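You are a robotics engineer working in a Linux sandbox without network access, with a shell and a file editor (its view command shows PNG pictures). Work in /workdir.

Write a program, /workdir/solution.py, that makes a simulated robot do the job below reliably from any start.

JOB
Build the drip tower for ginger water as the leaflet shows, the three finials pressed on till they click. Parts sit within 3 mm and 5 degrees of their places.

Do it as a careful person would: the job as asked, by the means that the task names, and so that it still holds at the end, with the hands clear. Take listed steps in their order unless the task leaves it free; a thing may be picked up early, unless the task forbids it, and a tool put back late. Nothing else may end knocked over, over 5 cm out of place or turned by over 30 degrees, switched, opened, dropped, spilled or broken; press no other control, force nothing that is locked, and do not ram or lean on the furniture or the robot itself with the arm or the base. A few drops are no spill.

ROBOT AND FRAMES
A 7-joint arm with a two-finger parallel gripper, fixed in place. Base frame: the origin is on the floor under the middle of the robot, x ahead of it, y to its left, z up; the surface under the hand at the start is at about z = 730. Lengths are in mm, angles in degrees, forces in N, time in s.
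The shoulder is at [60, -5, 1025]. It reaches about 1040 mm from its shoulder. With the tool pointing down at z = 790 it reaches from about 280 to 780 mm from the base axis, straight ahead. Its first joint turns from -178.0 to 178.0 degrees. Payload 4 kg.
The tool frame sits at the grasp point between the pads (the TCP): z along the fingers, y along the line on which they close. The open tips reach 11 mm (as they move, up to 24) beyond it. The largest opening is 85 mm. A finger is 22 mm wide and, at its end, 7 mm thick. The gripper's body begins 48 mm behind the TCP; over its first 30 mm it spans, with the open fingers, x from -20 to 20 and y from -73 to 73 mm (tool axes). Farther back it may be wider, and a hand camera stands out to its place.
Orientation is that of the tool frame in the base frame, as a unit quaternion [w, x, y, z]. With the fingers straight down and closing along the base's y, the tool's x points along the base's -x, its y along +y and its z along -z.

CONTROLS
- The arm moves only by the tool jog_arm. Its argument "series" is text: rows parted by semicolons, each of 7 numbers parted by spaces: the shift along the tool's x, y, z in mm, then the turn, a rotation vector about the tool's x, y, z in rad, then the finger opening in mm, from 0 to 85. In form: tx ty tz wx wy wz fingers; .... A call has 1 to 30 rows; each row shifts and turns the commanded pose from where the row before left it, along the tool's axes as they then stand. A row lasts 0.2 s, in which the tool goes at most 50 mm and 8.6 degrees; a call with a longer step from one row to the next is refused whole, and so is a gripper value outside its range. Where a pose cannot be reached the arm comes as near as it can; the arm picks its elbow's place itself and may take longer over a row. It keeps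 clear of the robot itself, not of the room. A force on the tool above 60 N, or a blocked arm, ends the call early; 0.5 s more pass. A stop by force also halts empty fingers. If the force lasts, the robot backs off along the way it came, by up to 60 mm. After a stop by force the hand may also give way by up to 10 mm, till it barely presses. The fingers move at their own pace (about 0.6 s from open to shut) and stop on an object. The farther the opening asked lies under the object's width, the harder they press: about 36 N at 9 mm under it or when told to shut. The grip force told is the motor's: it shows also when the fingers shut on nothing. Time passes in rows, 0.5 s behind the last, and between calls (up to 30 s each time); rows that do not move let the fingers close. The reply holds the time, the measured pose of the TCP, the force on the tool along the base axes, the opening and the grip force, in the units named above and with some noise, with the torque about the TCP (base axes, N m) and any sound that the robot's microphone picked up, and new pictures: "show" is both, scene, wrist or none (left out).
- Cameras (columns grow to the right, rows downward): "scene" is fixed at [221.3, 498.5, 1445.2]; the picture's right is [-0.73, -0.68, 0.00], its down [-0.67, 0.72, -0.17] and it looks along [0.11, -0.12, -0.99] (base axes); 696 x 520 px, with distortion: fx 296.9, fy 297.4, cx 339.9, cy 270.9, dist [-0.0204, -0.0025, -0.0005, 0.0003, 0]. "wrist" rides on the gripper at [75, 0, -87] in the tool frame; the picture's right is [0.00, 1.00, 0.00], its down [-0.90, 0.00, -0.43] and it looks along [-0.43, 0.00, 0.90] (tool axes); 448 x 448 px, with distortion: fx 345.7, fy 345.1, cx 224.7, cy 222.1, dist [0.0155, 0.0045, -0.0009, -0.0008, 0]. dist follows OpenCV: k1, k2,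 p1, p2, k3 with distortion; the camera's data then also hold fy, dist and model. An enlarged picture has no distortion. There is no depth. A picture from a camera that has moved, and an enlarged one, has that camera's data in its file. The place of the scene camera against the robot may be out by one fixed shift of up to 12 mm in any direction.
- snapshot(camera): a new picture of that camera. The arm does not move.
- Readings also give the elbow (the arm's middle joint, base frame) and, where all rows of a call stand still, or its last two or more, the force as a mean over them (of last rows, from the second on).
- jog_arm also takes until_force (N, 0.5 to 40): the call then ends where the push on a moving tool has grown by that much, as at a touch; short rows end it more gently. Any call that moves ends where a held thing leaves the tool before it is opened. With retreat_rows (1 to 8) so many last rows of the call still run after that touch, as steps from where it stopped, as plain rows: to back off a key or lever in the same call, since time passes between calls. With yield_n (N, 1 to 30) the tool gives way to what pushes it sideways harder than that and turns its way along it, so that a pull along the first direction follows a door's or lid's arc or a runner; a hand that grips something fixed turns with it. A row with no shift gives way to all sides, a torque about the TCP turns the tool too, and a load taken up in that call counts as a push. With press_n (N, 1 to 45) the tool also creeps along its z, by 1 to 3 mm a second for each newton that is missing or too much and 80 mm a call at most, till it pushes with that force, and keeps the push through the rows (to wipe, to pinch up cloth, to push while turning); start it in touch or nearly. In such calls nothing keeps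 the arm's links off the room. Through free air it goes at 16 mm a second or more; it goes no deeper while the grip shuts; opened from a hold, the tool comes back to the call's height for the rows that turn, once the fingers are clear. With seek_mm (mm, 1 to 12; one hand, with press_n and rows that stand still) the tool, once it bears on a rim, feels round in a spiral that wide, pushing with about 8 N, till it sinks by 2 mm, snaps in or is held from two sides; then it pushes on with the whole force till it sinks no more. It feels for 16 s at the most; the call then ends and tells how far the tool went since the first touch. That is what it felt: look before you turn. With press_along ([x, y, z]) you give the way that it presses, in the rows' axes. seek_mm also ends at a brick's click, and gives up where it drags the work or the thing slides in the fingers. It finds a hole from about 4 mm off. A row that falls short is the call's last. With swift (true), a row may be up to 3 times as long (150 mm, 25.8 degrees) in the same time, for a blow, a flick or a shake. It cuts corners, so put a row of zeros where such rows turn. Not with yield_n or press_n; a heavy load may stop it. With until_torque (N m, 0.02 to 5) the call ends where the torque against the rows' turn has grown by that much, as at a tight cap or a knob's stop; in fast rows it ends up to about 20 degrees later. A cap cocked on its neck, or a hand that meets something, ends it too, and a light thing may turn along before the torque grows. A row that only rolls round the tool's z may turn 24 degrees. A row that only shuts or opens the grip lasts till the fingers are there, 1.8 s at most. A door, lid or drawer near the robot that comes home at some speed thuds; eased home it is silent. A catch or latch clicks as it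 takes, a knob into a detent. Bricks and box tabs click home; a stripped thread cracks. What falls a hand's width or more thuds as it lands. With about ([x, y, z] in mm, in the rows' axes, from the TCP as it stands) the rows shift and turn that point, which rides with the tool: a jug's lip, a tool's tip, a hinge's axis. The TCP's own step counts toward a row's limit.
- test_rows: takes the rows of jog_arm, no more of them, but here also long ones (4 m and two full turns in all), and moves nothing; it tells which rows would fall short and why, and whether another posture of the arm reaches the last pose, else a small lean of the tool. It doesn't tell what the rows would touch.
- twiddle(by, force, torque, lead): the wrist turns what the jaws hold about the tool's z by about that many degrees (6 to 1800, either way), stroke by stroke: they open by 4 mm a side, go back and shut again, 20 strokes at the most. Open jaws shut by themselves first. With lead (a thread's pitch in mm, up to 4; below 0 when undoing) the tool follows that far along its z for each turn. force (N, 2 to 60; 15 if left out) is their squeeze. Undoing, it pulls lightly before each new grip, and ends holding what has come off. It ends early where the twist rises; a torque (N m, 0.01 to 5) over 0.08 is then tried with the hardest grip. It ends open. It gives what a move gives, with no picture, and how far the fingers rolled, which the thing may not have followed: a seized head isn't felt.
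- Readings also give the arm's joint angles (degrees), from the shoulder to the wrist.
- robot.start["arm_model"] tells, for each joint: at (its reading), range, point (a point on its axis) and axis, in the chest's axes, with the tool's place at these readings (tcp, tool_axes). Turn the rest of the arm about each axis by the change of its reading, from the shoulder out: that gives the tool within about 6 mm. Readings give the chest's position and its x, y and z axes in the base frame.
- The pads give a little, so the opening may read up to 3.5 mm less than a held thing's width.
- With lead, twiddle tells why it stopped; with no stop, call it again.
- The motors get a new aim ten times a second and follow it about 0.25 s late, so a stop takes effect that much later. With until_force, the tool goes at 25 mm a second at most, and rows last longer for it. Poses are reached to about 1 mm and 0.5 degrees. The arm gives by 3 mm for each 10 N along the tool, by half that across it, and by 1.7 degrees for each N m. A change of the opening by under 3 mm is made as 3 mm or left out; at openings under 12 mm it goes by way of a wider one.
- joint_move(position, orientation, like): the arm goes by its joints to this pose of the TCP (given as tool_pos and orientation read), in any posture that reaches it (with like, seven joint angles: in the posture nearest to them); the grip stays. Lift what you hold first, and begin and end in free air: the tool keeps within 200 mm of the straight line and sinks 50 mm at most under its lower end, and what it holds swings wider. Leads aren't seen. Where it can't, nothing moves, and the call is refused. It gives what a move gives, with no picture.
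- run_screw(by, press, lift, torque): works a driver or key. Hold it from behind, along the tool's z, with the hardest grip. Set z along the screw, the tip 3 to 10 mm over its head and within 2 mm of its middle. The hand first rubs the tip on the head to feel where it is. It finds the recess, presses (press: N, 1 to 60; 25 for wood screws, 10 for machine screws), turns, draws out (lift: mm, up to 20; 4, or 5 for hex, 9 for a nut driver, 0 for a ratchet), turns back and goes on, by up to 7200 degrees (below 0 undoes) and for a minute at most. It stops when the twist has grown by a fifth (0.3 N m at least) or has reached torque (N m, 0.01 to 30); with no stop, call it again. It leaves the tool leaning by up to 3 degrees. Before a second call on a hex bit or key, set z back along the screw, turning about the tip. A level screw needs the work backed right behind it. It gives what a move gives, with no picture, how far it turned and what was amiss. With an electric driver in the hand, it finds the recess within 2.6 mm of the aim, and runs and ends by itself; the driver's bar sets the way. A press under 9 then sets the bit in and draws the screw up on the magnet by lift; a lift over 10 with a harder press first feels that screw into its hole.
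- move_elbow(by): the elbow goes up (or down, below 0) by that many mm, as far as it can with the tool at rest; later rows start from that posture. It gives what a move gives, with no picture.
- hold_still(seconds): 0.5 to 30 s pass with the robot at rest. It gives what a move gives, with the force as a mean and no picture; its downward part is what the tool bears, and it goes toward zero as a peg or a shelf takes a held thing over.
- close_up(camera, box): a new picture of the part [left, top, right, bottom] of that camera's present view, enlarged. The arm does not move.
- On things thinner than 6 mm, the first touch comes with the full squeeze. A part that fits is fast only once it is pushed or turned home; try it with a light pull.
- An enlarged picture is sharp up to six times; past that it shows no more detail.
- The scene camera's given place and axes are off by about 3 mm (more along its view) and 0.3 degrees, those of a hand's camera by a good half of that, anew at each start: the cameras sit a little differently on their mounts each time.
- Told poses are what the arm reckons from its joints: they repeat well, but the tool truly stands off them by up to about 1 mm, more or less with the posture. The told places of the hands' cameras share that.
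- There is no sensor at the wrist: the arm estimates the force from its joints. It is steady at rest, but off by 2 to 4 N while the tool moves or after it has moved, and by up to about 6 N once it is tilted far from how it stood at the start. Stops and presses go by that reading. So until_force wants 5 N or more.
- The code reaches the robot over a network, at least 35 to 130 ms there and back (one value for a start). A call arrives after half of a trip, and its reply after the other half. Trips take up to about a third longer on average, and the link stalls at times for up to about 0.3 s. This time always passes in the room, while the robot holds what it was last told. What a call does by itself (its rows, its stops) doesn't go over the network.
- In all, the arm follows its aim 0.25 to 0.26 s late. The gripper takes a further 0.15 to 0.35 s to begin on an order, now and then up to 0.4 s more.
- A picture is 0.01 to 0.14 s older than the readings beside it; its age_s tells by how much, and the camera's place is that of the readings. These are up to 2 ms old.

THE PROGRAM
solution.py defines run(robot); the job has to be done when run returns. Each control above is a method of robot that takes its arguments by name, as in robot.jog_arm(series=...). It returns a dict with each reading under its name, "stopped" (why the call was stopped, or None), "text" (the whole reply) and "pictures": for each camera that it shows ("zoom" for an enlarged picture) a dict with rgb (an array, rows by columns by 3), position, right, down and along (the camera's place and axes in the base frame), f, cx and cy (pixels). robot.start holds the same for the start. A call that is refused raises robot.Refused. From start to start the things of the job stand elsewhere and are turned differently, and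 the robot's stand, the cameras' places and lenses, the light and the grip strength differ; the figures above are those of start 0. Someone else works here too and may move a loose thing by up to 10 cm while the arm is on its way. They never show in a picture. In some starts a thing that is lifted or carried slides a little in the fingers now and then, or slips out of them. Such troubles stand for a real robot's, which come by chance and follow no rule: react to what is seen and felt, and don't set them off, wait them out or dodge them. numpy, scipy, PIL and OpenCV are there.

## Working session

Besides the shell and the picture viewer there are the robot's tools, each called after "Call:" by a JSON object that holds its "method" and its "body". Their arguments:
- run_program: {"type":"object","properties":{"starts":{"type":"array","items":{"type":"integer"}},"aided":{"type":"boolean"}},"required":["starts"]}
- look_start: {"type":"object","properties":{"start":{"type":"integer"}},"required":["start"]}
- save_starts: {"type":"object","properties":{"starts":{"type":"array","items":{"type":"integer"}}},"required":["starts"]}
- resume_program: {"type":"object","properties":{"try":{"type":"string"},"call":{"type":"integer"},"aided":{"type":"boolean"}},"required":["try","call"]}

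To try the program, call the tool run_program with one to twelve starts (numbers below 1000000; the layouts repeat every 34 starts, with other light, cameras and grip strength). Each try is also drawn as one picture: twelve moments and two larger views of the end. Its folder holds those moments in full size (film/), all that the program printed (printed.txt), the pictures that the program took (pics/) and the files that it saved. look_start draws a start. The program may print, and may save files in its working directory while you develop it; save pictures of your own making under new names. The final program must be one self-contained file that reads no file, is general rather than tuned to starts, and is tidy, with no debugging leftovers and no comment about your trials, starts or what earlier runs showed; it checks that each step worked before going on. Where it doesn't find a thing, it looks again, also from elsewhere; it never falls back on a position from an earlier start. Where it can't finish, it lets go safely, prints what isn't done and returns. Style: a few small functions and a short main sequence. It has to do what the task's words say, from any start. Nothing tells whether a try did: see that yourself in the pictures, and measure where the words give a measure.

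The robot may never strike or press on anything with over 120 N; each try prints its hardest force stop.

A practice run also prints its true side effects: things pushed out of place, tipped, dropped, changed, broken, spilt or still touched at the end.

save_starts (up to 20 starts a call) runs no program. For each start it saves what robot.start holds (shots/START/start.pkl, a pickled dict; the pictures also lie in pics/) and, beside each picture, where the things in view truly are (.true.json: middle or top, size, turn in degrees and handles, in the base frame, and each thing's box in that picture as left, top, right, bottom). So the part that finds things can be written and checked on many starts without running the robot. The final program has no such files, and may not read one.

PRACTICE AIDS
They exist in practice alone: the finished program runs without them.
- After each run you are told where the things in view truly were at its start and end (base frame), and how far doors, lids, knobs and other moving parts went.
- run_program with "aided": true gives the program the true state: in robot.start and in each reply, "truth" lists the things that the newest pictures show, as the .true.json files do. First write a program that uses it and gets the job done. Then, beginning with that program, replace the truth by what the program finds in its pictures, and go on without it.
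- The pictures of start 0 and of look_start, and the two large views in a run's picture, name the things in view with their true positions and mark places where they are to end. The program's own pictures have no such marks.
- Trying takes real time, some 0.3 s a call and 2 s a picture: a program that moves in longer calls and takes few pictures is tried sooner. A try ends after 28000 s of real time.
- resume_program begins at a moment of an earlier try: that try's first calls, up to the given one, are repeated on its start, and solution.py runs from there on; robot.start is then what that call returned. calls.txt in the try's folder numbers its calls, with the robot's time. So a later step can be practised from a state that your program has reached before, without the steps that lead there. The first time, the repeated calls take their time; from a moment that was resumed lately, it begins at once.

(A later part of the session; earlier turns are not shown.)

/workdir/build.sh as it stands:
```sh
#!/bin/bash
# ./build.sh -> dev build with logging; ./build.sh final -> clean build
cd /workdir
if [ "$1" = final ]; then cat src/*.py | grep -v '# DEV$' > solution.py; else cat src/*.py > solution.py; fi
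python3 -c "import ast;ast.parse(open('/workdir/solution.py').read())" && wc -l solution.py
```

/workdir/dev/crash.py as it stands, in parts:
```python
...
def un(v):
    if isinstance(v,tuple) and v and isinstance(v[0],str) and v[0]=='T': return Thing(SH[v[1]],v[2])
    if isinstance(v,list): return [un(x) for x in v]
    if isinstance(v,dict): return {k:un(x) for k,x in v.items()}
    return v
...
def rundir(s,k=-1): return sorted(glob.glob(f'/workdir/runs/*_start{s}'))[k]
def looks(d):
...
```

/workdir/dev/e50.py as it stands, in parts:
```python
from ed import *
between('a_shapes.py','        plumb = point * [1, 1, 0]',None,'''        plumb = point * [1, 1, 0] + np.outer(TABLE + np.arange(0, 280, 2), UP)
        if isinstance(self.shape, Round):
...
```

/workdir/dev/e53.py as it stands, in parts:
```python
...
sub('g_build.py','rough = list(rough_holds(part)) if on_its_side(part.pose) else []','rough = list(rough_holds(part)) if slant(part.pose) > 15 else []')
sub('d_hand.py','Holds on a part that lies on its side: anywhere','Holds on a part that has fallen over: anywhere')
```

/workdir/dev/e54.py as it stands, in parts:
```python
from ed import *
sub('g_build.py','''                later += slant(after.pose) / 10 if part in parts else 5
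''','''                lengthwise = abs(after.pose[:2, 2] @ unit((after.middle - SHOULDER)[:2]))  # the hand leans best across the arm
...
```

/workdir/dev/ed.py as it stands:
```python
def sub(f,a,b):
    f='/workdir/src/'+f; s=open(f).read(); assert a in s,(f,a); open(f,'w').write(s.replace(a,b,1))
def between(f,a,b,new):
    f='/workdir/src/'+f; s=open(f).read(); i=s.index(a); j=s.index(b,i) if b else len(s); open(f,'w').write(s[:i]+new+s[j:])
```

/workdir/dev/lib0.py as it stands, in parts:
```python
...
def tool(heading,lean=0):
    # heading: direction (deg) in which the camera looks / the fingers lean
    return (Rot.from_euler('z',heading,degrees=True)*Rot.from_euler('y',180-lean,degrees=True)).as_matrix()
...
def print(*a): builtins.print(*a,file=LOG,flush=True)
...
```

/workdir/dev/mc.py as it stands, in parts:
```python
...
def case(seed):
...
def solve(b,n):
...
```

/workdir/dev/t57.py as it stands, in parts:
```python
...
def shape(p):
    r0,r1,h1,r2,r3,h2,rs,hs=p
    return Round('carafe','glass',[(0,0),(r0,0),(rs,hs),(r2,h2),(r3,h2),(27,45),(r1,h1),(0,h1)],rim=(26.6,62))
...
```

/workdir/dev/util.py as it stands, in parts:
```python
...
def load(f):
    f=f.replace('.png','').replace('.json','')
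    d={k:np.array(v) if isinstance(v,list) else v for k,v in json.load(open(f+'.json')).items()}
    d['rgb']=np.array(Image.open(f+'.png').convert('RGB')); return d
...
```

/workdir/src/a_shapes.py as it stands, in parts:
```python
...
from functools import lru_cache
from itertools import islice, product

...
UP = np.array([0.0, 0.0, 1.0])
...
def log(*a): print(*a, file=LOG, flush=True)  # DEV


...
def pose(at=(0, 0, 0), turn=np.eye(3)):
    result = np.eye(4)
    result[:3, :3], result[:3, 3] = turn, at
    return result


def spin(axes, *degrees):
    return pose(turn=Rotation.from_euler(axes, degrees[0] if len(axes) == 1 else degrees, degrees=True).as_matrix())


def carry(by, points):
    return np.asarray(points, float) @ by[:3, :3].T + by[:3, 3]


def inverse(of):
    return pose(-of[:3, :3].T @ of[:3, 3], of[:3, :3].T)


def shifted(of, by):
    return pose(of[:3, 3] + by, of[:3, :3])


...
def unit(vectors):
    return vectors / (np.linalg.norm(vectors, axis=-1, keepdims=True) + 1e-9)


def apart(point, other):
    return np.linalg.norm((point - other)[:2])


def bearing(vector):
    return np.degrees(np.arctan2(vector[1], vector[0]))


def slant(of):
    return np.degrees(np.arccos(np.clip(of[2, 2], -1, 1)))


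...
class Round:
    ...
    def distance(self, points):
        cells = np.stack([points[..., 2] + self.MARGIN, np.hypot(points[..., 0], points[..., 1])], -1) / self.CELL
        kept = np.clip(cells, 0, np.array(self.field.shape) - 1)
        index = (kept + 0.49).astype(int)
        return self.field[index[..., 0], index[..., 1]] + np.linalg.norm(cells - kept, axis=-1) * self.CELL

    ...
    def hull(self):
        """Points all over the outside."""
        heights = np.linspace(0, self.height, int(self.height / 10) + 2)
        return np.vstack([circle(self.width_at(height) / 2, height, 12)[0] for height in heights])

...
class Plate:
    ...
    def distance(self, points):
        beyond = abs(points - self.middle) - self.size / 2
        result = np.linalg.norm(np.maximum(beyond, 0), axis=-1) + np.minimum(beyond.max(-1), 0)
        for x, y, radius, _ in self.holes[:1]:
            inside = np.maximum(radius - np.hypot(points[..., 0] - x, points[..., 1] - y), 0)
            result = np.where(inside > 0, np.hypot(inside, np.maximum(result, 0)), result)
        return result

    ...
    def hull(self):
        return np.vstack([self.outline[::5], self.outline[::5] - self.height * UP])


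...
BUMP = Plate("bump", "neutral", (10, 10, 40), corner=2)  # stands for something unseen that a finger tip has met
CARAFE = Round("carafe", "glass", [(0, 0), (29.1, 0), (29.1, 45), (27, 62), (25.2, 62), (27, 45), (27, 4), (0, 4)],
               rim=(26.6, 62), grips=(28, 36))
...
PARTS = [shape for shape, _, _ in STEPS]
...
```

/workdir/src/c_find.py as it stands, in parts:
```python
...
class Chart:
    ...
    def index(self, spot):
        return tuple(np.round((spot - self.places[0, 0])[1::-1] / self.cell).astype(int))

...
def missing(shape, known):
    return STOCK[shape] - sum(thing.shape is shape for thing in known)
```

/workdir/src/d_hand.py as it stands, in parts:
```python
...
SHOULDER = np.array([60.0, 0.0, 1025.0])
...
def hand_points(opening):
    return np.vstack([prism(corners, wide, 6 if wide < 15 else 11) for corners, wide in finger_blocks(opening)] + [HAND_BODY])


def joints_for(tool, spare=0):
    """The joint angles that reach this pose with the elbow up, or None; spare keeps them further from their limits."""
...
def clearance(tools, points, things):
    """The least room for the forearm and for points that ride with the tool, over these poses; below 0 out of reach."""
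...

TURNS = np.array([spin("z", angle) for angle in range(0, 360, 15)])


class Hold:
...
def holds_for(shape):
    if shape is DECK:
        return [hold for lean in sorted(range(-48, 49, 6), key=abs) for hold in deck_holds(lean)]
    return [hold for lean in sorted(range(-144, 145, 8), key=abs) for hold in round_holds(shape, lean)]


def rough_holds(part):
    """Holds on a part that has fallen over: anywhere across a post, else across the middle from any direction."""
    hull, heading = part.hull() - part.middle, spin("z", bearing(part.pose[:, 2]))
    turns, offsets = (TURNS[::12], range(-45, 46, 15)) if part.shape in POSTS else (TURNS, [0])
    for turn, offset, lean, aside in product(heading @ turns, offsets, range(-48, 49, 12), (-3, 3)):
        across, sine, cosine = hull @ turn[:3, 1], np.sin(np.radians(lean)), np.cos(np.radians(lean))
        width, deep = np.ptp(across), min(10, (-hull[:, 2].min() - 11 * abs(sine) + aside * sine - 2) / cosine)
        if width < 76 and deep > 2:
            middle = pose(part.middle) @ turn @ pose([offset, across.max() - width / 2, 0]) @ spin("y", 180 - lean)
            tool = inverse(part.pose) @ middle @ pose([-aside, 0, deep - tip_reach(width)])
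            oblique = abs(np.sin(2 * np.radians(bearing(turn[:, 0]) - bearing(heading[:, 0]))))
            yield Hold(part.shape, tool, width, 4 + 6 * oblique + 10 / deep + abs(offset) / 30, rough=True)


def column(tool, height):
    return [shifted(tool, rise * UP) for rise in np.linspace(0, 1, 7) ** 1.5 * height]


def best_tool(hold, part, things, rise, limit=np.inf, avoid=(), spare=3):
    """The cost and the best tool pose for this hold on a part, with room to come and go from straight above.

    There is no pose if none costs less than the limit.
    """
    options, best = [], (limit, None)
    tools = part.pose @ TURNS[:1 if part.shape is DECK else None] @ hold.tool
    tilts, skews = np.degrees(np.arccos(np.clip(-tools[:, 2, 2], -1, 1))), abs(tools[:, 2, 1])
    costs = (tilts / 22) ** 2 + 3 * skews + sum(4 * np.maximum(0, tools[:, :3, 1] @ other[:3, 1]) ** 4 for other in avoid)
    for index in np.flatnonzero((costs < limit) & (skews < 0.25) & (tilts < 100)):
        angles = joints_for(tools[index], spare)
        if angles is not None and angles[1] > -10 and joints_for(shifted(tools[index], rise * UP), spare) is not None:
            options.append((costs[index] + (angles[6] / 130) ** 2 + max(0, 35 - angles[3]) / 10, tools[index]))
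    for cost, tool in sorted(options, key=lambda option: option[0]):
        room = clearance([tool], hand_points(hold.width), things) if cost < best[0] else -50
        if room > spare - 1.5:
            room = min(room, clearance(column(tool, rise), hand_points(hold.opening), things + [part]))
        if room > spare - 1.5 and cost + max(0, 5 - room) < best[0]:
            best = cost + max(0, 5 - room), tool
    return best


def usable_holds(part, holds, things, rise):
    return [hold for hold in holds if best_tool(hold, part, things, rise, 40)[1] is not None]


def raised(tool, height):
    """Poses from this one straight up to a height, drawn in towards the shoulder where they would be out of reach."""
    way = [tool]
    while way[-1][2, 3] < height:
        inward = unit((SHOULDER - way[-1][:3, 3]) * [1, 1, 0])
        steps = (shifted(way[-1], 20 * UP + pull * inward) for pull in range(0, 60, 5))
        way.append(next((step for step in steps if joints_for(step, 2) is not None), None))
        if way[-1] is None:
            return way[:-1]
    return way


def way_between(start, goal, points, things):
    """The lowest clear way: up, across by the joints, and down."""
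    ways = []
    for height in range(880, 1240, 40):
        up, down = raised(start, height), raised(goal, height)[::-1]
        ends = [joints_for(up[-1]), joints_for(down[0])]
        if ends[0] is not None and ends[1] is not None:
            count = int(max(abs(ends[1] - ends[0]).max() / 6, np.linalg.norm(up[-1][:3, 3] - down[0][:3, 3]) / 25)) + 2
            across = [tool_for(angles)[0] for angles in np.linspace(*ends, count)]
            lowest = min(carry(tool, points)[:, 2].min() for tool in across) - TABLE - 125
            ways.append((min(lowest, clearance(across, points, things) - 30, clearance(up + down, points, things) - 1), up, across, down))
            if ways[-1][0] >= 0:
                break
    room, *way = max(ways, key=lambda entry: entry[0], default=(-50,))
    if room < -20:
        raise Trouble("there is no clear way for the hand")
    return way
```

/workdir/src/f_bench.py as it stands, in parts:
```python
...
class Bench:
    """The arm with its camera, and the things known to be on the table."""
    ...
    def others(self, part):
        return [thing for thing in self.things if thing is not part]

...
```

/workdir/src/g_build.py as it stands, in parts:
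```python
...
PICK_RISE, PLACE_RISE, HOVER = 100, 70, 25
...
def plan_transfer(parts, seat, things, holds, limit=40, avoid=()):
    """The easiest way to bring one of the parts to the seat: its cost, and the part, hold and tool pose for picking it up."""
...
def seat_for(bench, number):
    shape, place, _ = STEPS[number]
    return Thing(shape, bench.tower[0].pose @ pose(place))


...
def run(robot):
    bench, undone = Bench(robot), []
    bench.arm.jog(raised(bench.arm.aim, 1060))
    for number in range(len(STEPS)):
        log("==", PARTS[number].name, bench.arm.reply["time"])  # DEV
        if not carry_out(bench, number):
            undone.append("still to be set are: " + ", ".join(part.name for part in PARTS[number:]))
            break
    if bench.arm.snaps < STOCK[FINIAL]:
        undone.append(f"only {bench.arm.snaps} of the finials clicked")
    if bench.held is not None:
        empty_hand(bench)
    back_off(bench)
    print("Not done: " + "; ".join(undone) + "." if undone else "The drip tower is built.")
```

```bash
cd /workdir && rm -rf src_bak6 && cp -r src src_bak6 && cd dev && cat > e55.py <<'EOF'
from ed import *
sub('a_shapes.py','''[(0, 0), (29.1, 0), (29.1, 45), (27, 62), (25.2, 62), (27, 45), (27, 4), (0, 4)]''','''[(0, 0), (28.9, 0), (29.1, 45), (27, 63), (25, 63), (27, 45), (27, 4.6), (0, 4.6)]''')
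between('d_hand.py','def column(tool, height):','def best_tool(','''def raised(tool, height):
    """Poses from this one straight up to a height, drawn in towards the shoulder where they would be out of reach."""
    way = [tool]
    while way[-1][2, 3] < height:
        inward = unit((SHOULDER - way[-1][:3, 3]) * [1, 1, 0])
        steps = (shifted(way[-1], 20 * UP + pull * inward) for pull in range(0, 60, 5))
        way.append(next((step for step in steps if joints_for(step, 2) is not None), None))
        if way[-1] is None:
            return way[:-1]
    return way


def room_for(hold, tool, part, things, rise):
    """Yields the room for the hand on the part, on its short way straight up, and with the part on its way out over everything."""
    opened = hand_points(hold.opening)
    yield clearance([tool], hand_points(hold.width), things)
    yield clearance([shifted(tool, height * UP) for height in np.linspace(0, 1, 7) ** 1.5 * rise], opened, things + [part])
    way_out = raised(shifted(tool, rise * UP), OVERHEAD)
    drawn_in = apart(way_out[-1][:3, 3], tool[:3, 3]) > 1
    yield clearance(way_out, np.vstack([opened, carry(inverse(hold.tool), part.shape.hull())]), things) - 5 * drawn_in


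''')
between('d_hand.py','''        room = clearance([tool], hand_points(hold.width), things) if''','def usable_holds','''        for room in accumulate(room_for(hold, tool, part, things, rise), min) if cost < best[0] else [-50]:
            if room < spare - 1.5 or cost + max(0, 5 - room) >= best[0]:
                break
        else:
            best = cost + max(0, 5 - room), tool
    return best


''')
s=open('/workdir/src/d_hand.py').read(); i=s.rindex('def raised('); j=s.index('def way_between('); open('/workdir/src/d_hand.py','w').write(s[:i]+s[j:])
sub('d_hand.py','''TURNS = np.array([spin("z", angle) for angle in range(0, 360, 15)])
''','''TURNS = np.array([spin("z", angle) for angle in range(0, 360, 15)])
OVERHEAD = 1060  # a height at which the tool is clear of the tower's decks
''')
sub('d_hand.py','''    if room < -20:
''','''    if room < -20 or clearance(way[2], points, things) < 0:
''')
sub('a_shapes.py','from itertools import islice, product','from itertools import accumulate, islice, product')
sub('g_build.py','raised(bench.arm.aim, 1060)','raised(bench.arm.aim, OVERHEAD)')
EOF
python3 e55.py && sed -n '/^def raised/,$p' ../src/d_hand.py && cat > t59.py <<'EOF'
from mc import *
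# plan cost of every normal step, from the logged scenes
seen=set()
for s in eval(sys.argv[1]):
    row=[]; t0=time.time()
    for l in un(pickle.load(open(rundir(s)+'/looks.pkl','rb'))):
        n=len(l['tower'])-1
        if l['tag']=='sight' and (s,n) not in seen:
            seen.add((s,n)); b=Bench.__new__(Bench); b.tower,b.loose,b.spots,b.bumps=l['tower'],l['loose'],l['spots'],[]
            seat=seat_for(b,n); c,g=plan_transfer([t for t in b.loose if t.shape is seat.shape],seat,b.things,holds_for(seat.shape),40)
            row.append('%.0f'%c)
    old=[x.split()[2] for x in open(rundir(s)+'/log.txt') if x.startswith('plan cost')]
    print(s,'new',' '.join(row),'%.0fs'%(time.time()-t0)); print(s,'old',' '.join('%.0f'%float(x) for x in old),flush=True)
EOF
(timeout 550 python3 t59.py "[451,410,445,139,375,17,18,20,33]" > o1.txt 2>&1 &) ; timeout 550 python3 t59.py "[340,480,515,346,381,416,486,521,1,24,25]" > o2.txt 2>&1; sleep 5; cat o1.txt o2.txt
```

```text
def raised(tool, height):
    """Poses from this one straight up to a height, drawn in towards the shoulder where they would be out of reach."""
    way = [tool]
    while way[-1][2, 3] < height:
        inward = unit((SHOULDER - way[-1][:3, 3]) * [1, 1, 0])
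        steps = (shifted(way[-1], 20 * UP + pull * inward) for pull in range(0, 60, 5))
        way.append(next((step for step in steps if joints_for(step, 2) is not None), None))
        if way[-1] is None:
            return way[:-1]
    return way


def room_for(hold, tool, part, things, rise):
    """Yields the room for the hand on the part, on its short way straight up, and with the part on its way out over everything."""
    opened = hand_points(hold.opening)
    yield clearance([tool], hand_points(hold.width), things)
    yield clearance([shifted(tool, height * UP) for height in np.linspace(0, 1, 7) ** 1.5 * rise], opened, things + [part])
    way_out = raised(shifted(tool, rise * UP), OVERHEAD)
    drawn_in = apart(way_out[-1][:3, 3], tool[:3, 3]) > 1
    yield clearance(way_out, np.vstack([opened, carry(inverse(hold.tool), part.shape.hull())]), things) - 5 * drawn_in


def best_tool(hold, part, things, rise, limit=np.inf, avoid=(), spare=3):
    """The cost and the best tool pose for this hold on a part, with room to come and go from straight above.

    There is no pose if none costs less than the limit.
    """
    options, best = [], (limit, None)
    tools = part.pose @ TURNS[:1 if part.shape is DECK else None] @ hold.tool
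    tilts, skews = np.degrees(np.arccos(np.clip(-tools[:, 2, 2], -1, 1))), abs(tools[:, 2, 1])
    costs = (tilts / 22) ** 2 + 3 * skews + sum(4 * np.maximum(0, tools[:, :3, 1] @ other[:3, 1]) ** 4 for other in avoid)
    for index in np.flatnonzero((costs < limit) & (skews < 0.25) & (tilts < 100)):
        angles = joints_for(tools[index], spare)
        if angles is not None and angles[1] > -10 and joints_for(shifted(tools[index], rise * UP), spare) is not None:
            options.append((costs[index] + (angles[6] / 130) ** 2 + max(0, 35 - angles[3]) / 10, tools[index]))
    for cost, tool in sorted(options, key=lambda option: option[0]):
        for room in accumulate(room_for(hold, tool, part, things, rise), min) if cost < best[0] else [-50]:
            if room < spare - 1.5 or cost + max(0, 5 - room) >= best[0]:
                break
        else:
            best = cost + max(0, 5 - room), tool
    return best


def usable_holds(part, holds, things, rise):
    return [hold for hold in holds if best_tool(hold, part, things, rise, 40)[1] is not None]


def way_between(start, goal, points, things):
    """The lowest clear way: up, across by the joints, and down."""
    ways = []
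    for height in range(880, 1240, 40):
        up, down = raised(start, height), raised(goal, height)[::-1]
        ends = [joints_for(up[-1]), joints_for(down[0])]
        if ends[0] is not None and ends[1] is not None:
            count = int(max(abs(ends[1] - ends[0]).max() / 6, np.linalg.norm(up[-1][:3, 3] - down[0][:3, 3]) / 25)) + 2
            across = [tool_for(angles)[0] for angles in np.linspace(*ends, count)]
            lowest = min(carry(tool, points)[:, 2].min() for tool in across) - TABLE - 125
            ways.append((min(lowest, clearance(across, points, things) - 30, clearance(up + down, points, things) - 1), up, across, down))
            if ways[-1][0] >= 0:
                break
    room, *way = max(ways, key=lambda entry: entry[0], default=(-50,))
    if room < -20 or clearance(way[2], points, things) < 0:
        raise Trouble("there is no clear way for the hand")
    return way
451 new 0 0 0 0 2 5 2 0 1 1 0 0 0 3 0 0 19 0 0 1 3s
451 old 0 0 0 0 2 5 2 0 1 3 1 0 0 0 3 3 0 0 3 4 0 2 0 1
410 new 0 0 0 0 1 0 2 0 0 0 0 0 0 3 0 0 1 1 0 2 1s
410 old 0 0 0 0 1 0 2 0 0 0 0 0 0 3 0 0 2 1 0 2
445 new 0 0 0 0 2 0 2 0 1 1 0 0 0 2 0 0 0 1 4 1 2s
445 old 0 0 0 0 2 0 2 0 0 0 0 0 0 2 0 0 0 2 4 2
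139 new 0 0 0 0 2 0 2 0 1 1 0 0 0 2 0 0 0 1 4 1 2s
139 old 0 0 0 0 2 0 2 0 0 0 0 0 0 2 0 0 0 2 3 2
375 new 1 0 0 0 3 1 2 0 0 0 0 0 0 40 0 0 0 0 0 0 2s
375 old 1 0 0 0 3 1 2 0 0 0 1 0 0 0 14 2 0 0 0 0 0 0
17 new 1 1 1 0 4 1 2 1 2 3 3 3 0 10 6 6 2 3 5 6 1s
17 old 1 1 1 0 4 1 2 1 2 3 3 3 0 10 6 6 2 3 10 5 6
18 new 0 0 0 0 2 0 0s
18 old 0 18 10 0 0 0 2 0
Traceback (most recent call last):
  File "/workdir/dev/t59.py", line 9, in <module>
    seen.add((s,n)); b=Bench.__new__(Bench); b.tower,b.loose,b.spots,b.bumps=l['tower'],l['loose'],l['spots'],[]
                                                                                                   ~^^^^^^^^^
KeyError: 'spots'
340 new 0 0 0 0 2 3 4 0 0 1 0 0 0 6 0 0 0 0 0 1 2s
340 old 0 0 0 0 2 3 4 0 0 0 2 0 0 0 6 3 0 0 0 0 0 1
480 new 2 0 0 0 2 0 2 0 6 1 0 0 0 3 0 0 1 1 19 1 2s
480 old 2 0 0 0 2 0 2 0 6 5 1 0 0 0 3 0 0 2 1 14 9 1
515 new 0 0 0 0 2 0 2 0 1 1 0 0 0 3 0 1 1 0 0 1 2s
515 old 0 0 0 0 2 0 2 0 1 2 0 0 0 3 0 1 0 0 0 1
346 new 0 0 0 0 2 0 2 0 0 0 0 0 0 4 0 0 5 0 0 1 2s
346 old 0 0 0 0 2 0 2 0 0 0 0 0 0 4 0 0 5 0 0 2
381 new 0 0 0 0 2 0 2 1 1 3 0 0 0 2 0 1 3 0 1 1 2s
381 old 0 0 0 0 2 0 2 1 1 3 0 0 0 2 0 1 3 0 1 1
416 new 0 0 0 0 2 0 2 0 1 3 0 0 0 4 0 0 1 1 9 1 2s
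416 old 0 0 0 0 2 0 2 0 1 3 0 0 0 4 0 0 2 1 1 9 1
486 new 0 0 0 0 2 0 2 0 0 1 0 0 0 3 0 1 1 0 0 3 2s
486 old 0 0 0 0 2 0 2 0 0 1 1 0 0 0 3 4 0 1 1 0 0 3
521 new 0 0 0 0 3 0 9 0 0 1 0 0 0 9 1 1 2 0 0 0 3s
521 old 0 0 0 0 3 0 9 0 0 2 0 0 0 9 2 2 2 0 0 0
1 new 1 0 0 0 3 1 2 0 0 0 0 0 1s
1 old 1 0 0 0 3 12 1 2 0 1 0 0 0 0 0
24 new 0 0 1 0 2 0 2 1 0 1 0 0 0 4 0 1 5 0 0 0 2s
24 old 0 0 0 0 2 0 2 4 1 0 2 0 0 0 4 0 1 5 0 1 0 0 1
25 new 0 0 0 0 2 0 2 0 0 0 0 0 0 2 0 0 1 0 0 0 2s
25 old 0 0 0 0 2 0 2 0 0 0 0 0 0 2 0 0 1 0 0 0 1
```

```bash
cd /workdir/dev && cat > t60.py <<'EOF'
from mc import *
# whole sequence offline for each layout, from the newest logged first survey
def scene(lay):
    for d in sorted(glob.glob('/workdir/runs/*_start*'),reverse=True):
        if int(d.split('start')[-1])%34==lay:
            try: l=[l for l in un(pickle.load(open(d+'/looks.pkl','rb'))) if l['tag']=='sight' and len(l['tower'])==1][0]
            except Exception: continue
            if 'spots' in l and all(missing(s,l['loose'])<=0 for s in PARTS): return d,l
    return None,None
for lay in eval(sys.argv[1]):
    d,l=scene(lay)
    if d is None: print(lay,'no scene'); continue
    b=Bench.__new__(Bench); b.tower,b.loose,b.spots,b.bumps=l['tower'],l['loose'],l['spots'],[]
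    row=[]; t0=time.time()
    for n in range(20):
        ok,steps=solve(b,n); seat=seat_for(b,n)
        row.append(steps[0].split()[1] if len(steps)==1 and ok else '%s%s%s'%('' if ok else 'BAD ',seat.shape.name,steps))
        parts=[t for t in b.loose if t.shape is seat.shape]
        g=plan_transfer(parts,seat,b.things,holds_for(seat.shape),44)[1]
        b.loose.remove(g[0] if g else parts[0]); b.tower.append(seat)
    print(lay,d[-12:],' '.join(row),'%.0fs'%(time.time()-t0),flush=True)
EOF
(timeout 560 python3 t60.py "range(0,34,2)" > o1.txt 2>&1 &) ; timeout 560 python3 t60.py "range(1,34,2)" > o2.txt 2>&1; sleep 20; sort -n o1.txt o2.txt
```

```text
0 038_start340 0 0 0 0 2 3 4 0 0 1 0 0 0 6 0 0 0 0 0 1 4s
1 038_start375 1 0 0 0 3 1 2 0 0 0 0 0 0 deck['>t0', 'direct 2'] 0 0 0 0 0 0 10s
2 038_start410 0 0 0 0 1 0 2 0 0 0 0 0 0 3 0 0 1 1 0 2 3s
3 038_start445 0 0 0 0 2 0 2 0 1 1 0 0 0 2 0 0 0 1 4 1 5s
4 038_start480 2 0 0 0 2 0 2 0 6 1 0 0 0 3 0 0 1 1 tank['>t91', 'direct 9'] 1 33s
5 038_start515 0 0 0 0 2 0 2 0 1 1 0 0 0 3 0 1 0 0 0 1 4s
6 039_start346 0 0 0 0 2 0 2 0 0 0 0 0 0 4 0 0 5 0 0 1 5s
7 039_start381 0 0 0 0 2 0 2 1 1 3 0 0 0 2 0 1 3 0 1 1 5s
8 039_start416 0 0 0 0 2 0 2 0 1 3 0 0 0 4 0 0 1 1 9 1 5s
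9 039_start451 0 0 0 0 2 5 2 0 1 1 0 0 0 3 0 0 BAD finial['none', 'none', 'none'] 0 0 1 21s
10 039_start486 0 0 0 0 2 0 2 0 0 1 0 0 0 3 0 1 1 0 0 1 4s
11 039_start521 0 0 0 0 3 0 9 0 0 1 0 0 0 9 1 1 2 0 0 0 7s
12 /036_start46 0 0 0 0 2 0 2 0 3 7 0 0 0 2 0 0 1 2 0 5 6s
13 /033_start13 0 0 0 0 2 0 2 0 0 1 0 0 0 3 0 0 0 0 0 0 4s
14 /033_start14 0 0 0 0 2 0 2 0 0 5 0 0 0 2 0 0 1 0 1 1 5s
15 /033_start15 0 0 0 0 2 0 2 5 1 0 0 0 0 4 0 0 1 1 2 1 4s
16 no scene
17 /037_start85 1 1 1 0 4 1 2 1 2 3 3 3 0 10 6 6 2 3 5 6 3s
18 /035_start18 0 0 0 0 2 0 2 0 7 1 0 1 0 2 0 4 4 2 1 3 4s
19 no scene
20 /036_start54 3 0 0 0 3 0 2 0 0 3 1 0 0 7 1 0 3 1 0 2 4s
21 /033_start21 0 0 0 0 2 0 2 3 1 1 0 0 0 2 0 0 2 0 0 0 5s
22 /036_start56 0 0 0 0 2 6 2 0 0 3 0 0 0 2 1 0 2 0 0 3 5s
23 /033_start23 3 0 0 0 2 0 2 0 0 0 0 0 0 3 0 1 1 0 0 0 4s
24 /034_start24 0 0 1 0 2 0 2 1 0 1 0 0 0 4 0 1 5 0 0 0 5s
25 /034_start25 0 0 0 0 2 0 2 0 0 0 0 0 0 2 0 0 1 0 0 0 4s
26 /027_start26 0 0 0 0 2 0 2 0 0 0 0 0 0 3 0 0 1 valve['>t72', 'direct 6'] 0 1 31s
27 /034_start27 0 0 0 0 2 0 2 0 3 3 0 0 0 2 0 0 1 0 1 0 4s
29 /034_start29 0 0 0 0 2 0 2 1 3 3 0 0 0 4 0 1 2 0 0 0 6s
31 /035_start31 0 0 0 0 2 0 3 0 0 0 0 0 0 2 0 0 1 0 0 0 4s
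33 /026_start33 0 0 0 0 2 0 2 2 0 5 0 0 0 10 0 0 0 0 0 1 5s
```

```bash
cd /workdir/dev && pkill -f t60.py; cat > e56.py <<'EOF'
from ed import *
between('d_hand.py','def raised(tool, height):','def best_tool(','''def raised(tool, height):
    """Poses from this one straight up to a height, leaning away from the shoulder where they would be out of reach."""
    way, hinge = [tool], unit(np.cross(tool[:3, 3] - SHOULDER, UP))
    while way[-1][2, 3] < height:
        leans = (Rotation.from_rotvec(np.radians(lean) * hinge).as_matrix() for lean in range(12))
        steps = (pose(way[-1][:3, 3] + 20 * UP, lean @ way[-1][:3, :3]) for lean in leans)
        way.append(next((step for step in steps if joints_for(step, 2) is not None), None))
        if way[-1] is None:
            return way[:-1]
    return way


def room_for(hold, tool, part, things, rise):
    """Yields the room for the hand on the part, on its short way straight up, and with the part on its way out over everything."""
    opened, carried = hand_points(hold.opening), carry(inverse(hold.tool), part.shape.hull())
    yield clearance([tool], hand_points(hold.width), things)
    yield clearance([shifted(tool, height * UP) for height in np.linspace(0, 1, 7) ** 1.5 * rise], opened, things + [part])
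    yield clearance(raised(shifted(tool, rise * UP), OVERHEAD), np.vstack([opened, carried]), things) - 2


''')
EOF
python3 e56.py; (timeout 500 python3 t60.py "range(0,34,2)" > o1.txt 2>&1 &) ; timeout 500 python3 t60.py "range(1,34,2)" > o2.txt 2>&1; sleep 45; sort -n o1.txt o2.txt; cat > t61.py <<'EOF'
from crash import *
# how much the lean grows on the way up from the logged poses
out=[]
for s in [340,375,410,445,480,515,346,381,416,451,486,521,85,54,18]:
    for l in un(pickle.load(open(rundir(s)+'/looks.pkl','rb'))):
        if l['tag'] in('identify','hold'):
            w=raised(l['at'],1160); out.append((round(np.degrees(Rotation.from_matrix((inverse(w[0])@w[-1])[:3,:3]).magnitude())),round(w[-1][2,3]),s,l['tag']))
a=np.array([o[:2] for o in out]); print(np.percentile(a[:,0],[50,75,90,99,100]),np.percentile(a[:,1],[0,1,5,50]))
EOF
python3 t61.py
```

```text
0 038_start340 0 0 0 0 2 3 4 0 0 1 0 0 0 6 0 0 0 0 0 1 4s
1 038_start375 1 0 0 0 3 1 2 0 0 0 0 0 0 deck['>t0', 'direct 2'] 0 0 0 0 0 0 10s
2 038_start410 0 0 0 0 1 0 2 0 0 0 0 0 0 3 0 0 1 1 0 2 3s
3 038_start445 0 0 0 0 2 0 2 0 1 1 0 0 0 2 0 0 0 2 4 1 5s
4 038_start480 2 0 0 0 2 0 2 0 6 1 0 0 0 3 0 0 1 1 tank['>t91', 'direct 9'] 1 34s
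5 038_start515 0 0 0 0 2 0 2 0 1 1 0 0 0 3 0 1 0 0 0 1 4s
6 039_start346 0 0 0 0 2 0 2 0 0 0 0 0 0 4 0 0 5 0 0 1 5s
7 039_start381 0 0 0 0 2 0 2 1 1 3 0 0 0 2 0 2 3 0 1 1 6s
8 039_start416 0 0 0 0 2 0 2 0 1 3 0 0 0 4 0 0 1 1 9 1 5s
9 039_start451 0 0 0 0 2 5 2 0 1 1 0 0 0 3 0 0 14 0 0 1 8s
10 039_start486 0 0 0 0 2 0 2 0 0 1 0 0 0 3 0 1 1 0 0 1 5s
11 039_start521 0 0 0 0 3 0 9 0 0 1 0 0 0 9 1 1 2 0 0 0 9s
12 /036_start46 0 0 0 0 2 0 2 0 3 7 0 0 0 2 0 0 1 2 0 5 7s
13 /033_start13 0 0 0 0 2 0 2 0 0 1 0 0 0 3 0 0 0 0 0 0 4s
14 /033_start14 0 0 0 0 2 0 2 0 0 5 0 0 0 2 0 0 1 0 0 1 5s
15 /033_start15 0 0 0 0 2 0 2 5 1 0 0 0 0 4 0 0 1 1 2 1 5s
16 no scene
17 /037_start85 1 1 1 0 4 1 2 1 2 3 3 3 0 10 6 6 2 3 5 6 3s
18 /035_start18 0 0 0 0 2 0 2 0 7 1 0 1 0 2 0 4 4 2 1 3 4s
19 no scene
20 /036_start54 3 0 0 0 3 0 2 0 0 3 1 0 0 7 1 0 3 1 0 2 5s
21 /033_start21 0 0 0 0 2 0 2 3 1 1 0 0 0 2 0 0 2 0 0 0 5s
22 /036_start56 0 0 0 0 2 6 2 0 0 3 0 0 0 2 1 0 2 0 0 3 6s
23 /033_start23 3 0 0 0 2 0 2 0 0 0 0 0 0 3 0 1 2 0 0 0 5s
24 /034_start24 0 0 1 0 2 0 2 1 0 1 0 0 0 4 0 1 5 0 0 0 6s
25 /034_start25 0 0 0 0 2 0 2 0 0 0 0 0 0 2 0 0 1 0 0 0 4s
26 /027_start26 0 0 0 0 2 0 2 0 0 0 0 0 0 3 0 0 1 valve['>t72', 'direct 6'] 0 1 36s
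27 /034_start27 0 0 0 0 2 0 2 0 3 3 0 0 0 2 0 0 1 0 1 0 5s
28 no scene
29 /034_start29 0 0 0 0 2 0 2 1 3 3 0 0 0 4 0 1 2 0 0 0 7s
30 /034_start30 0 0 0 0 2 0 6 0 1 5 0 0 0 3 0 0 1 0 0 3 6s
31 /035_start31 0 0 0 0 2 0 3 0 0 0 0 0 0 2 0 0 1 0 0 0 4s
33 /026_start33 0 0 0 0 2 0 2 2 0 5 0 0 0 10 0 0 0 0 0 1 5s
[ 0.  0. 15. 22. 24.] [1160. 1160. 1160. 1169.]
```

```bash
cd /workdir && pkill -f t60.py; ./build.sh && (cd dev && nohup python3 mc.py "range(0,124)" > mc4.txt 2>&1 &)
```

```text
1632 solution.py
```

Call:
{"method": "run_program", "body": {"starts": [485,356,391,426,461,496]}}

```text
start 485: the program ran to its end; ended at 1116 s after 715 calls; force stops 0; side effects: none; picture: runs/040_start485/film.png
truly, at the start (base frame, mm): tower base middle [547.0, 267.0, 741.0], turned -45.0 degrees; pale post middle [189.0, 409.0, 811.0], turned -45.0 degrees; dark post middle [233.0, 453.0, 814.0], turned -45.0 degrees; pale post middle [225.0, 373.0, 811.0], turned -45.0 degrees; dark post middle [269.0, 417.0, 814.0], turned -45.0 degrees; pale post middle [260.0, 338.0, 811.0], turned -45.0 degrees; dark post middle [304.0, 382.0, 814.0], turned -45.0 degrees; tower deck middle [187.0, 582.0, 736.0], turned -79.0 degrees; tower deck middle [456.0, 442.0, 748.0], turned -165.0 degrees; ginger basket middle [577.0, -8.0, 747.0], turned -137.0 degrees; cumin basket middle [716.0, 256.0, 743.0], turned -43.0 degrees; lemon peel basket middle [768.0, 70.0, 743.0], turned 48.0 degrees; carafe middle [394.0, 237.0, 761.0], turned 131.0 degrees; drip funnel middle [179.0, 327.0, 751.0], turned -139.0 degrees; filter disc middle [821.0, -41.0, 738.0], turned -9.0 degrees; drip valve middle [278.0, 241.0, 754.0], turned 28.0 degrees
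truly, at the end (base frame, mm): tower base middle [547.0, 267.0, 741.0], turned -45.0 degrees; dark post middle [579.0, 299.0, 921.0], turned -105.0 degrees; pale post middle [479.0, 271.0, 799.0], turned -105.0 degrees; dark post middle [480.0, 271.0, 921.0], turned -104.0 degrees; tower deck middle [548.0, 266.0, 977.0], turned -45.0 degrees; tower deck middle [548.0, 266.0, 843.0], turned -45.0 degrees; ginger basket middle [536.0, 255.0, 888.0], turned -105.0 degrees; cumin basket middle [537.0, 256.0, 912.0], turned -27.0 degrees; drip funnel middle [537.0, 255.0, 849.0], turned 61.0 degrees; drip valve middle [537.0, 255.0, 979.0], turned 10.0 degrees; water tank middle [536.0, 255.0, 1027.0], turned 93.0 degrees; tank lid middle [536.0, 256.0, 1071.0], turned -127.0 degrees; finial middle [554.0, 198.0, 994.0], turned -178.0 degrees; finial middle [480.0, 271.0, 994.0], turned -60.0 degrees; finial middle [579.0, 299.0, 994.0], turned -107.0 degrees
The drip tower is built.

start 356: the program ran to its end; ended at 1226 s after 776 calls; force stops 0; side effects: none; picture: runs/040_start356/film.png
truly, at the start (base frame, mm): tower base middle [536.0, 217.0, 741.0], turned -50.0 degrees; pale post middle [189.0, 338.0, 811.0], turned -45.0 degrees; dark post middle [233.0, 382.0, 814.0], turned -45.0 degrees; pale post middle [225.0, 303.0, 811.0], turned -45.0 degrees; dark post middle [269.0, 347.0, 814.0], turned -45.0 degrees; pale post middle [260.0, 267.0, 811.0], turned -45.0 degrees; dark post middle [304.0, 311.0, 814.0], turned -45.0 degrees; tower deck middle [307.0, 566.0, 745.0], turned -111.0 degrees; tower deck middle [447.0, 406.0, 748.0], turned -49.0 degrees; ginger basket middle [429.0, 43.0, 747.0], turned -156.0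 degrees; cumin basket middle [841.0, 131.0, 743.0], turned 43.0 degrees; lemon peel basket middle [777.0, 70.0, 743.0], turned 145.0 degrees; carafe middle [680.0, 301.0, 761.0], turned -86.0 degrees; drip funnel middle [100.0, 410.0, 758.0], turned 79.0 degrees; filter disc middle [608.0, -91.0, 738.0], turned 106.0 degrees; drip valve middle [251.0, 168.0, 754.0], turned 98.0 degrees
truly, at the end (base frame, mm): tower base middle [536.0, 217.0, 741.0], turned -50.0 degrees; dark post middle [571.0, 246.0, 921.0], turned -111.0 degrees; pale post middle [469.0, 229.0, 799.0], turned -110.0 degrees; dark post middle [469.0, 229.0, 921.0], turned -111.0 degrees; pale post middle [535.0, 148.0, 799.0], turned -81.0 degrees; dark post middle [535.0, 148.0, 921.0], turned -66.0 degrees; tower deck middle [536.0, 217.0, 977.0], turned -50.0 degrees; tower deck middle [536.0, 216.0, 843.0], turned -51.0 degrees; ginger basket middle [524.0, 207.0, 888.0], turned -132.0 degrees; cumin basket middle [524.0, 207.0, 912.0], turned 53.0 degrees; lemon peel basket middle [524.0, 208.0, 932.0], turned 169.0 degrees; carafe middle [525.0, 208.0, 779.0], turned -91.0 degrees; drip funnel middle [525.0, 207.0, 849.0], turned -99.0 degrees; drip valve middle [524.0, 207.0, 979.0], turned 78.0 degrees; water tank middle [524.0, 207.0, 1027.0], turned -18.0 degrees; tank lid middle [524.0, 208.0, 1071.0], turned -68.0 degrees
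Trouble: the funnel is not where it was.
The drip tower is built.

start 391: the program ran to its end; ended at 1243 s after 782 calls; force stops 0; side effects: none; picture: runs/040_start391/film.png
truly, at the start (base frame, mm): tower base middle [809.0, 94.0, 741.0], turned -142.0 degrees; pale post middle [179.0, 393.0, 811.0], turned -44.0 degrees; dark post middle [222.0, 438.0, 814.0], turned -44.0 degrees; pale post middle [214.0, 358.0, 811.0], turned -44.0 degrees; dark post middle [258.0, 403.0, 814.0], turned -44.0 degrees; pale post middle [250.0, 323.0, 811.0], turned -44.0 degrees; dark post middle [293.0, 368.0, 814.0], turned -44.0 degrees; tower deck middle [276.0, 598.0, 743.0], turned -57.0 degrees; tower deck middle [448.0, 439.0, 748.0], turned 50.0 degrees; ginger basket middle [643.0, 30.0, 747.0], turned 140.0 degrees; cumin basket middle [440.0, 128.0, 743.0], turned -141.0 degrees; lemon peel basket middle [822.0, -99.0, 743.0], turned -170.0 degrees; carafe middle [319.0, 154.0, 761.0], turned -63.0 degrees; drip funnel middle [133.0, 448.0, 758.0], turned 45.0 degrees; filter disc middle [688.0, -125.0, 738.0], turned -69.0 degrees; drip valve middle [608.0, 298.0, 754.0], turned -145.0 degrees
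truly, at the end (base frame, mm): tower base middle [809.0, 94.0, 741.0], turned -142.0 degrees; pale post middle [740.0, 98.0, 799.0], turned -111.0 degrees; dark post middle [740.0, 98.0, 921.0], turned -111.0 degrees; pale post middle [823.0, 162.0, 799.0], turned -111.0 degrees; dark post middle [823.0, 162.0, 921.0], turned -127.0 degrees; tower deck middle [809.0, 95.0, 843.0], turned -142.0 degrees; tower deck middle [809.0, 94.0, 977.0], turned -143.0 degrees; ginger basket middle [801.0, 106.0, 888.0], turned 147.0 degrees; cumin basket middle [800.0, 106.0, 912.0], turned 166.0 degrees; lemon peel basket middle [799.0, 106.0, 932.0], turned -162.0 degrees; carafe middle [800.0, 106.0, 779.0], turned -161.0 degrees; drip funnel middle [800.0, 106.0, 849.0], turned -8.0 degrees; drip valve middle [801.0, 106.0, 979.0], turned -170.0 degrees; water tank middle [800.0, 106.0, 1026.0], turned -120.0 degrees; tank lid middle [801.0, 106.0, 1071.0], turned -84.0 degrees; finial middle [823.0, 162.0, 994.0], turned -155.0 degrees
Trouble: the finial is not where it was.
The drip tower is built.

start 426: the program ran to its end; ended at 1440 s after 868 calls; force stops 0; side effects: none; picture: runs/040_start426/film.png
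truly, at the start (base frame, mm): tower base middle [699.0, 174.0, 741.0], turned 133.0 degrees; pale post middle [279.0, 228.0, 811.0], turned -28.0 degrees; dark post middle [308.0, 282.0, 814.0], turned -28.0 degrees; pale post middle [323.0, 204.0, 811.0], turned -28.0 degrees; dark post middle [352.0, 259.0, 814.0], turned -28.0 degrees; pale post middle [367.0, 180.0, 811.0], turned -28.0 degrees; dark post middle [396.0, 235.0, 814.0], turned -28.0 degrees; tower deck middle [419.0, 500.0, 748.0], turned -174.0 degrees; tower deck middle [546.0, 372.0, 748.0], turned 44.0 degrees; ginger basket middle [492.0, -10.0, 747.0], turned 91.0 degrees; cumin basket middle [913.0, -74.0, 743.0], turned 107.0 degrees; lemon peel basket middle [700.0, -244.0, 743.0], turned -110.0 degrees; carafe middle [591.0, -116.0, 761.0], turned 148.0 degrees; drip funnel middle [187.0, 327.0, 758.0], turned 154.0 degrees; filter disc middle [836.0, -137.0, 738.0], turned -60.0 degrees; drip valve middle [228.0, 422.0, 754.0], turned 64.0 degrees
truly, at the end (base frame, mm): tower base middle [699.0, 174.0, 741.0], turned 133.0 degrees; pale post middle [768.0, 166.0, 799.0], turned -46.0 degrees; dark post middle [767.0, 167.0, 921.0], turned -46.0 degrees; dark post middle [697.0, 243.0, 921.0], turned -46.0 degrees; pale post middle [666.0, 143.0, 799.0], turned -31.0 degrees; dark post middle [667.0, 143.0, 921.0], turned -31.0 degrees; tower deck middle [699.0, 174.0, 843.0], turned 133.0 degrees; tower deck middle [699.0, 174.0, 977.0], turned 133.0 degrees; ginger basket middle [710.0, 184.0, 888.0], turned 104.0 degrees; cumin basket middle [711.0, 184.0, 912.0], turned 105.0 degrees; lemon peel basket middle [710.0, 184.0, 932.0], turned -81.0 degrees; carafe middle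 [710.0, 185.0, 779.0], turned 172.0 degrees; drip funnel middle [710.0, 184.0, 849.0], turned -141.0 degrees; drip valve middle [709.0, 184.0, 979.0], turned 129.0 degrees; water tank middle [709.0, 184.0, 1026.0], turned 79.0 degrees; tank lid middle [709.0, 185.0, 1071.0], turned -139.0 degrees
Trouble: the funnel is not where it was.
Trouble: the valve slipped out of the fingers.
The drip tower is built.

start 461: the program ran to its end; ended at 1116 s after 696 calls; force stops 0; side effects: none; picture: runs/040_start461/film.png
truly, at the start (base frame, mm): tower base middle [579.0, 224.0, 741.0], turned 132.0 degrees; pale post middle [296.0, 373.0, 811.0], turned -45.0 degrees; dark post middle [339.0, 417.0, 814.0], turned -45.0 degrees; pale post middle [331.0, 338.0, 811.0], turned -45.0 degrees; dark post middle [375.0, 382.0, 814.0], turned -45.0 degrees; pale post middle [366.0, 303.0, 811.0], turned -45.0 degrees; dark post middle [410.0, 346.0, 814.0], turned -45.0 degrees; tower deck middle [295.0, 587.0, 736.0], turned 145.0 degrees; tower deck middle [630.0, 399.0, 744.0], turned -46.0 degrees; ginger basket middle [725.0, 284.0, 747.0], turned -153.0 degrees; cumin basket middle [824.0, 218.0, 743.0], turned -103.0 degrees; lemon peel basket middle [848.0, -8.0, 743.0], turned 141.0 degrees; carafe middle [690.0, 107.0, 761.0], turned -110.0 degrees; drip funnel middle [424.0, 187.0, 751.0], turned 1.0 degrees; filter disc middle [875.0, 109.0, 738.0], turned -94.0 degrees; drip valve middle [266.0, 307.0, 749.0], turned -28.0 degrees
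truly, at the end (base frame, mm): tower base middle [579.0, 224.0, 741.0], turned 132.0 degrees; dark post middle [546.0, 193.0, 921.0], turned -108.0 degrees; pale post middle [648.0, 216.0, 799.0], turned -108.0 degrees; dark post middle [647.0, 216.0, 921.0], turned -108.0 degrees; pale post middle [578.0, 293.0, 799.0], turned -63.0 degrees; dark post middle [577.0, 293.0, 921.0], turned -63.0 degrees; tower deck middle [580.0, 224.0, 843.0], turned 132.0 degrees; tower deck middle [579.0, 224.0, 977.0], turned 132.0 degrees; ginger basket middle [591.0, 234.0, 888.0], turned -156.0 degrees; cumin basket middle [590.0, 234.0, 912.0], turned -91.0 degrees; carafe middle [591.0, 234.0, 779.0], turned -98.0 degrees; drip funnel middle [590.0, 234.0, 849.0], turned 87.0 degrees; drip valve middle [590.0, 234.0, 979.0], turned 178.0 degrees; water tank middle [590.0, 234.0, 1026.0], turned 120.0 degrees; tank lid middle [590.0, 234.0, 1071.0], turned 154.0 degrees; finial middle [577.0, 293.0, 994.0], turned -38.0 degrees
The drip tower is built.

start 496: the program ran to its end; ended at 1224 s after 765 calls; force stops 0; side effects: none; picture: runs/040_start496/film.png
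truly, at the start (base frame, mm): tower base middle [653.0, 277.0, 741.0], turned -41.0 degrees; pale post middle [219.0, 419.0, 811.0], turned -53.0 degrees; dark post middle [269.0, 457.0, 814.0], turned -53.0 degrees; pale post middle [250.0, 379.0, 811.0], turned -53.0 degrees; dark post middle [299.0, 417.0, 814.0], turned -53.0 degrees; pale post middle [280.0, 340.0, 811.0], turned -53.0 degrees; dark post middle [329.0, 377.0, 814.0], turned -53.0 degrees; tower deck middle [469.0, 641.0, 736.0], turned 92.0 degrees; tower deck middle [521.0, 446.0, 747.0], turned -141.0 degrees; ginger basket middle [657.0, -53.0, 747.0], turned 73.0 degrees; cumin basket middle [596.0, 151.0, 743.0], turned -76.0 degrees; lemon peel basket middle [865.0, 113.0, 743.0], turned -144.0 degrees; carafe middle [892.0, -19.0, 761.0], turned 150.0 degrees; drip funnel middle [385.0, 186.0, 758.0], turned 131.0 degrees; filter disc middle [539.0, 39.0, 738.0], turned 99.0 degrees; drip valve middle [187.0, 321.0, 754.0], turned -92.0 degrees
truly, at the end (base frame, mm): tower base middle [653.0, 277.0, 741.0], turned -41.0 degrees; dark post middle [585.0, 278.0, 921.0], turned -94.0 degrees; pale post middle [585.0, 277.0, 799.0], turned -94.0 degrees; dark post middle [663.0, 209.0, 921.0], turned -94.0 degrees; pale post middle [663.0, 209.0, 799.0], turned -94.0 degrees; tower deck middle [653.0, 277.0, 977.0], turned -41.0 degrees; tower deck middle [653.0, 277.0, 843.0], turned -41.0 degrees; ginger basket middle [644.0, 266.0, 888.0], turned 92.0 degrees; cumin basket middle [644.0, 266.0, 912.0], turned -57.0 degrees; lemon peel basket middle [643.0, 266.0, 932.0], turned -141.0 degrees; carafe middle [644.0, 265.0, 779.0], turned 169.0 degrees; drip funnel middle [644.0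, 266.0, 849.0], turned 120.0 degrees; drip valve middle [643.0, 266.0, 979.0], turned -162.0 degrees; water tank middle [644.0, 266.0, 1026.0], turned -169.0 degrees; tank lid middle [644.0, 266.0, 1071.0], turned 40.0 degrees; finial middle [663.0, 209.0, 994.0], turned -151.0 degrees
Trouble: the deck is not where it was.
The drip tower is built.
```

```bash
cd /workdir/dev; grep -c " OK " mc4.txt; grep -E "BAD|Error" mc4.txt | cut -c1-200; tail -2 mc4.txt | cut -c1-170; pgrep -f mc.py; grep -n -E "plan cost|pick finial|pressed|detour" ../runs/040_start485/log.txt | tail -16 | cut -c1-170
```

```text
114
36 BAD 037_start209 15 finial [500. 243. 741.] t90 r503 near base 1 ['none', 'none', 'none'] 10s
61 BAD /034_start25 3 pale post [285. -42. 739.] t90 r229 near rack 11 ['none', 'none', 'none'] 18s
114 OK  /033_start14 14 finial [561.  36. 741.] t90 r502 near finial 115 ['>t0', 'direct 0'] 30s
115 OK  /034_start30 8 cumin basket [ 806. -228.  757.] t90 r780 near finial 82 ['>t90', 'direct 10'] 23s
24574
142:plan cost 0.0
155:plan cost 0.0
168:plan cost 0.0
181:plan cost 2.3
193:plan cost 0.4
194:pick finial [610.9  72.  741. ] tilt 0 lean 0 [-0.   0.  30.8]
208:  pressed 0 [1.2 1.2 0.2] 19.1 [-0.6, -1.9, 28.1] True
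211:plan cost 0.4
212:pick finial [713.9 130.7 741. ] tilt 0 lean 0 [-0.   0.  30.8]
226:  pressed 0 [0.6 0.9 0.4] 10.5 [-0.8, -0.3, 19.2] True
229:plan cost 14.0
230:pick finial [634.8 337.  741. ] tilt 48 lean 48 [-10.    0.   29.1]
247:  pressed 0 [1.5 0.7 1.1] 11.1 [1.3, -1.1, 18.9] True
250:plan cost 0.4
263:plan cost 0.0
276:plan cost 0.8
```

```bash
cd /workdir/dev && pkill -f mc.py; cat > t62.py <<'EOF'
from mc import *
import inspect as I, data
d,n,b,part=case(36)
base=b.tower[0]; loc=inverse(base.pose)@part.pose
print('in base frame',carry(loc,part.shape.middle),loc[:3,2]*100,'base yaw',bearing(base.pose[:,0]),'base',base.middle)
print(sorted((round(float(o.distance(part.hull()).min())),o.shape.name) for o in b.others(part))[:5])
src=open('/workdir/src/d_hand.py').read(); src=src[src.index('def rough_holds'):src.index('def raised')]
for asides,leans in (('(-3, 3)','range(-48, 49, 12)'),('(-8, -3, 3, 8)','range(-48, 49, 12)'),('(-3, 3)','range(-72, 73, 12)'),('(-8, -3, 3, 8)','range(-72, 73, 12)')):
    exec(src.replace('(-3, 3)',asides).replace('range(-48, 49, 12)',leans))
    H=list(rough_holds(part)); U=usable_holds(part,H,b.others(part),PICK_RISE)
    print(asides,leans,len(H),len(U),[(round(h.cost),round(180-slant(part.pose@h.tool)),h.width) for h in U][:10])
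EOF
python3 t62.py
```

```text
in base frame [-41.3  83.6  10.6] [95.9 28.5 -0. ] base yaw 130.51441504727694 base [536.5 329.1 741. ]
[(1, 'base'), (38, 'pale post'), (68, 'carafe'), (89, 'deck'), (109, 'pale post')]
(-3, 3) range(-48, 49, 12) 336 0 []
(-8, -3, 3, 8) range(-48, 49, 12) 624 0 []
(-3, 3) range(-72, 73, 12) 432 0 []
(-8, -3, 3, 8) range(-72, 73, 12) 816 0 []
```

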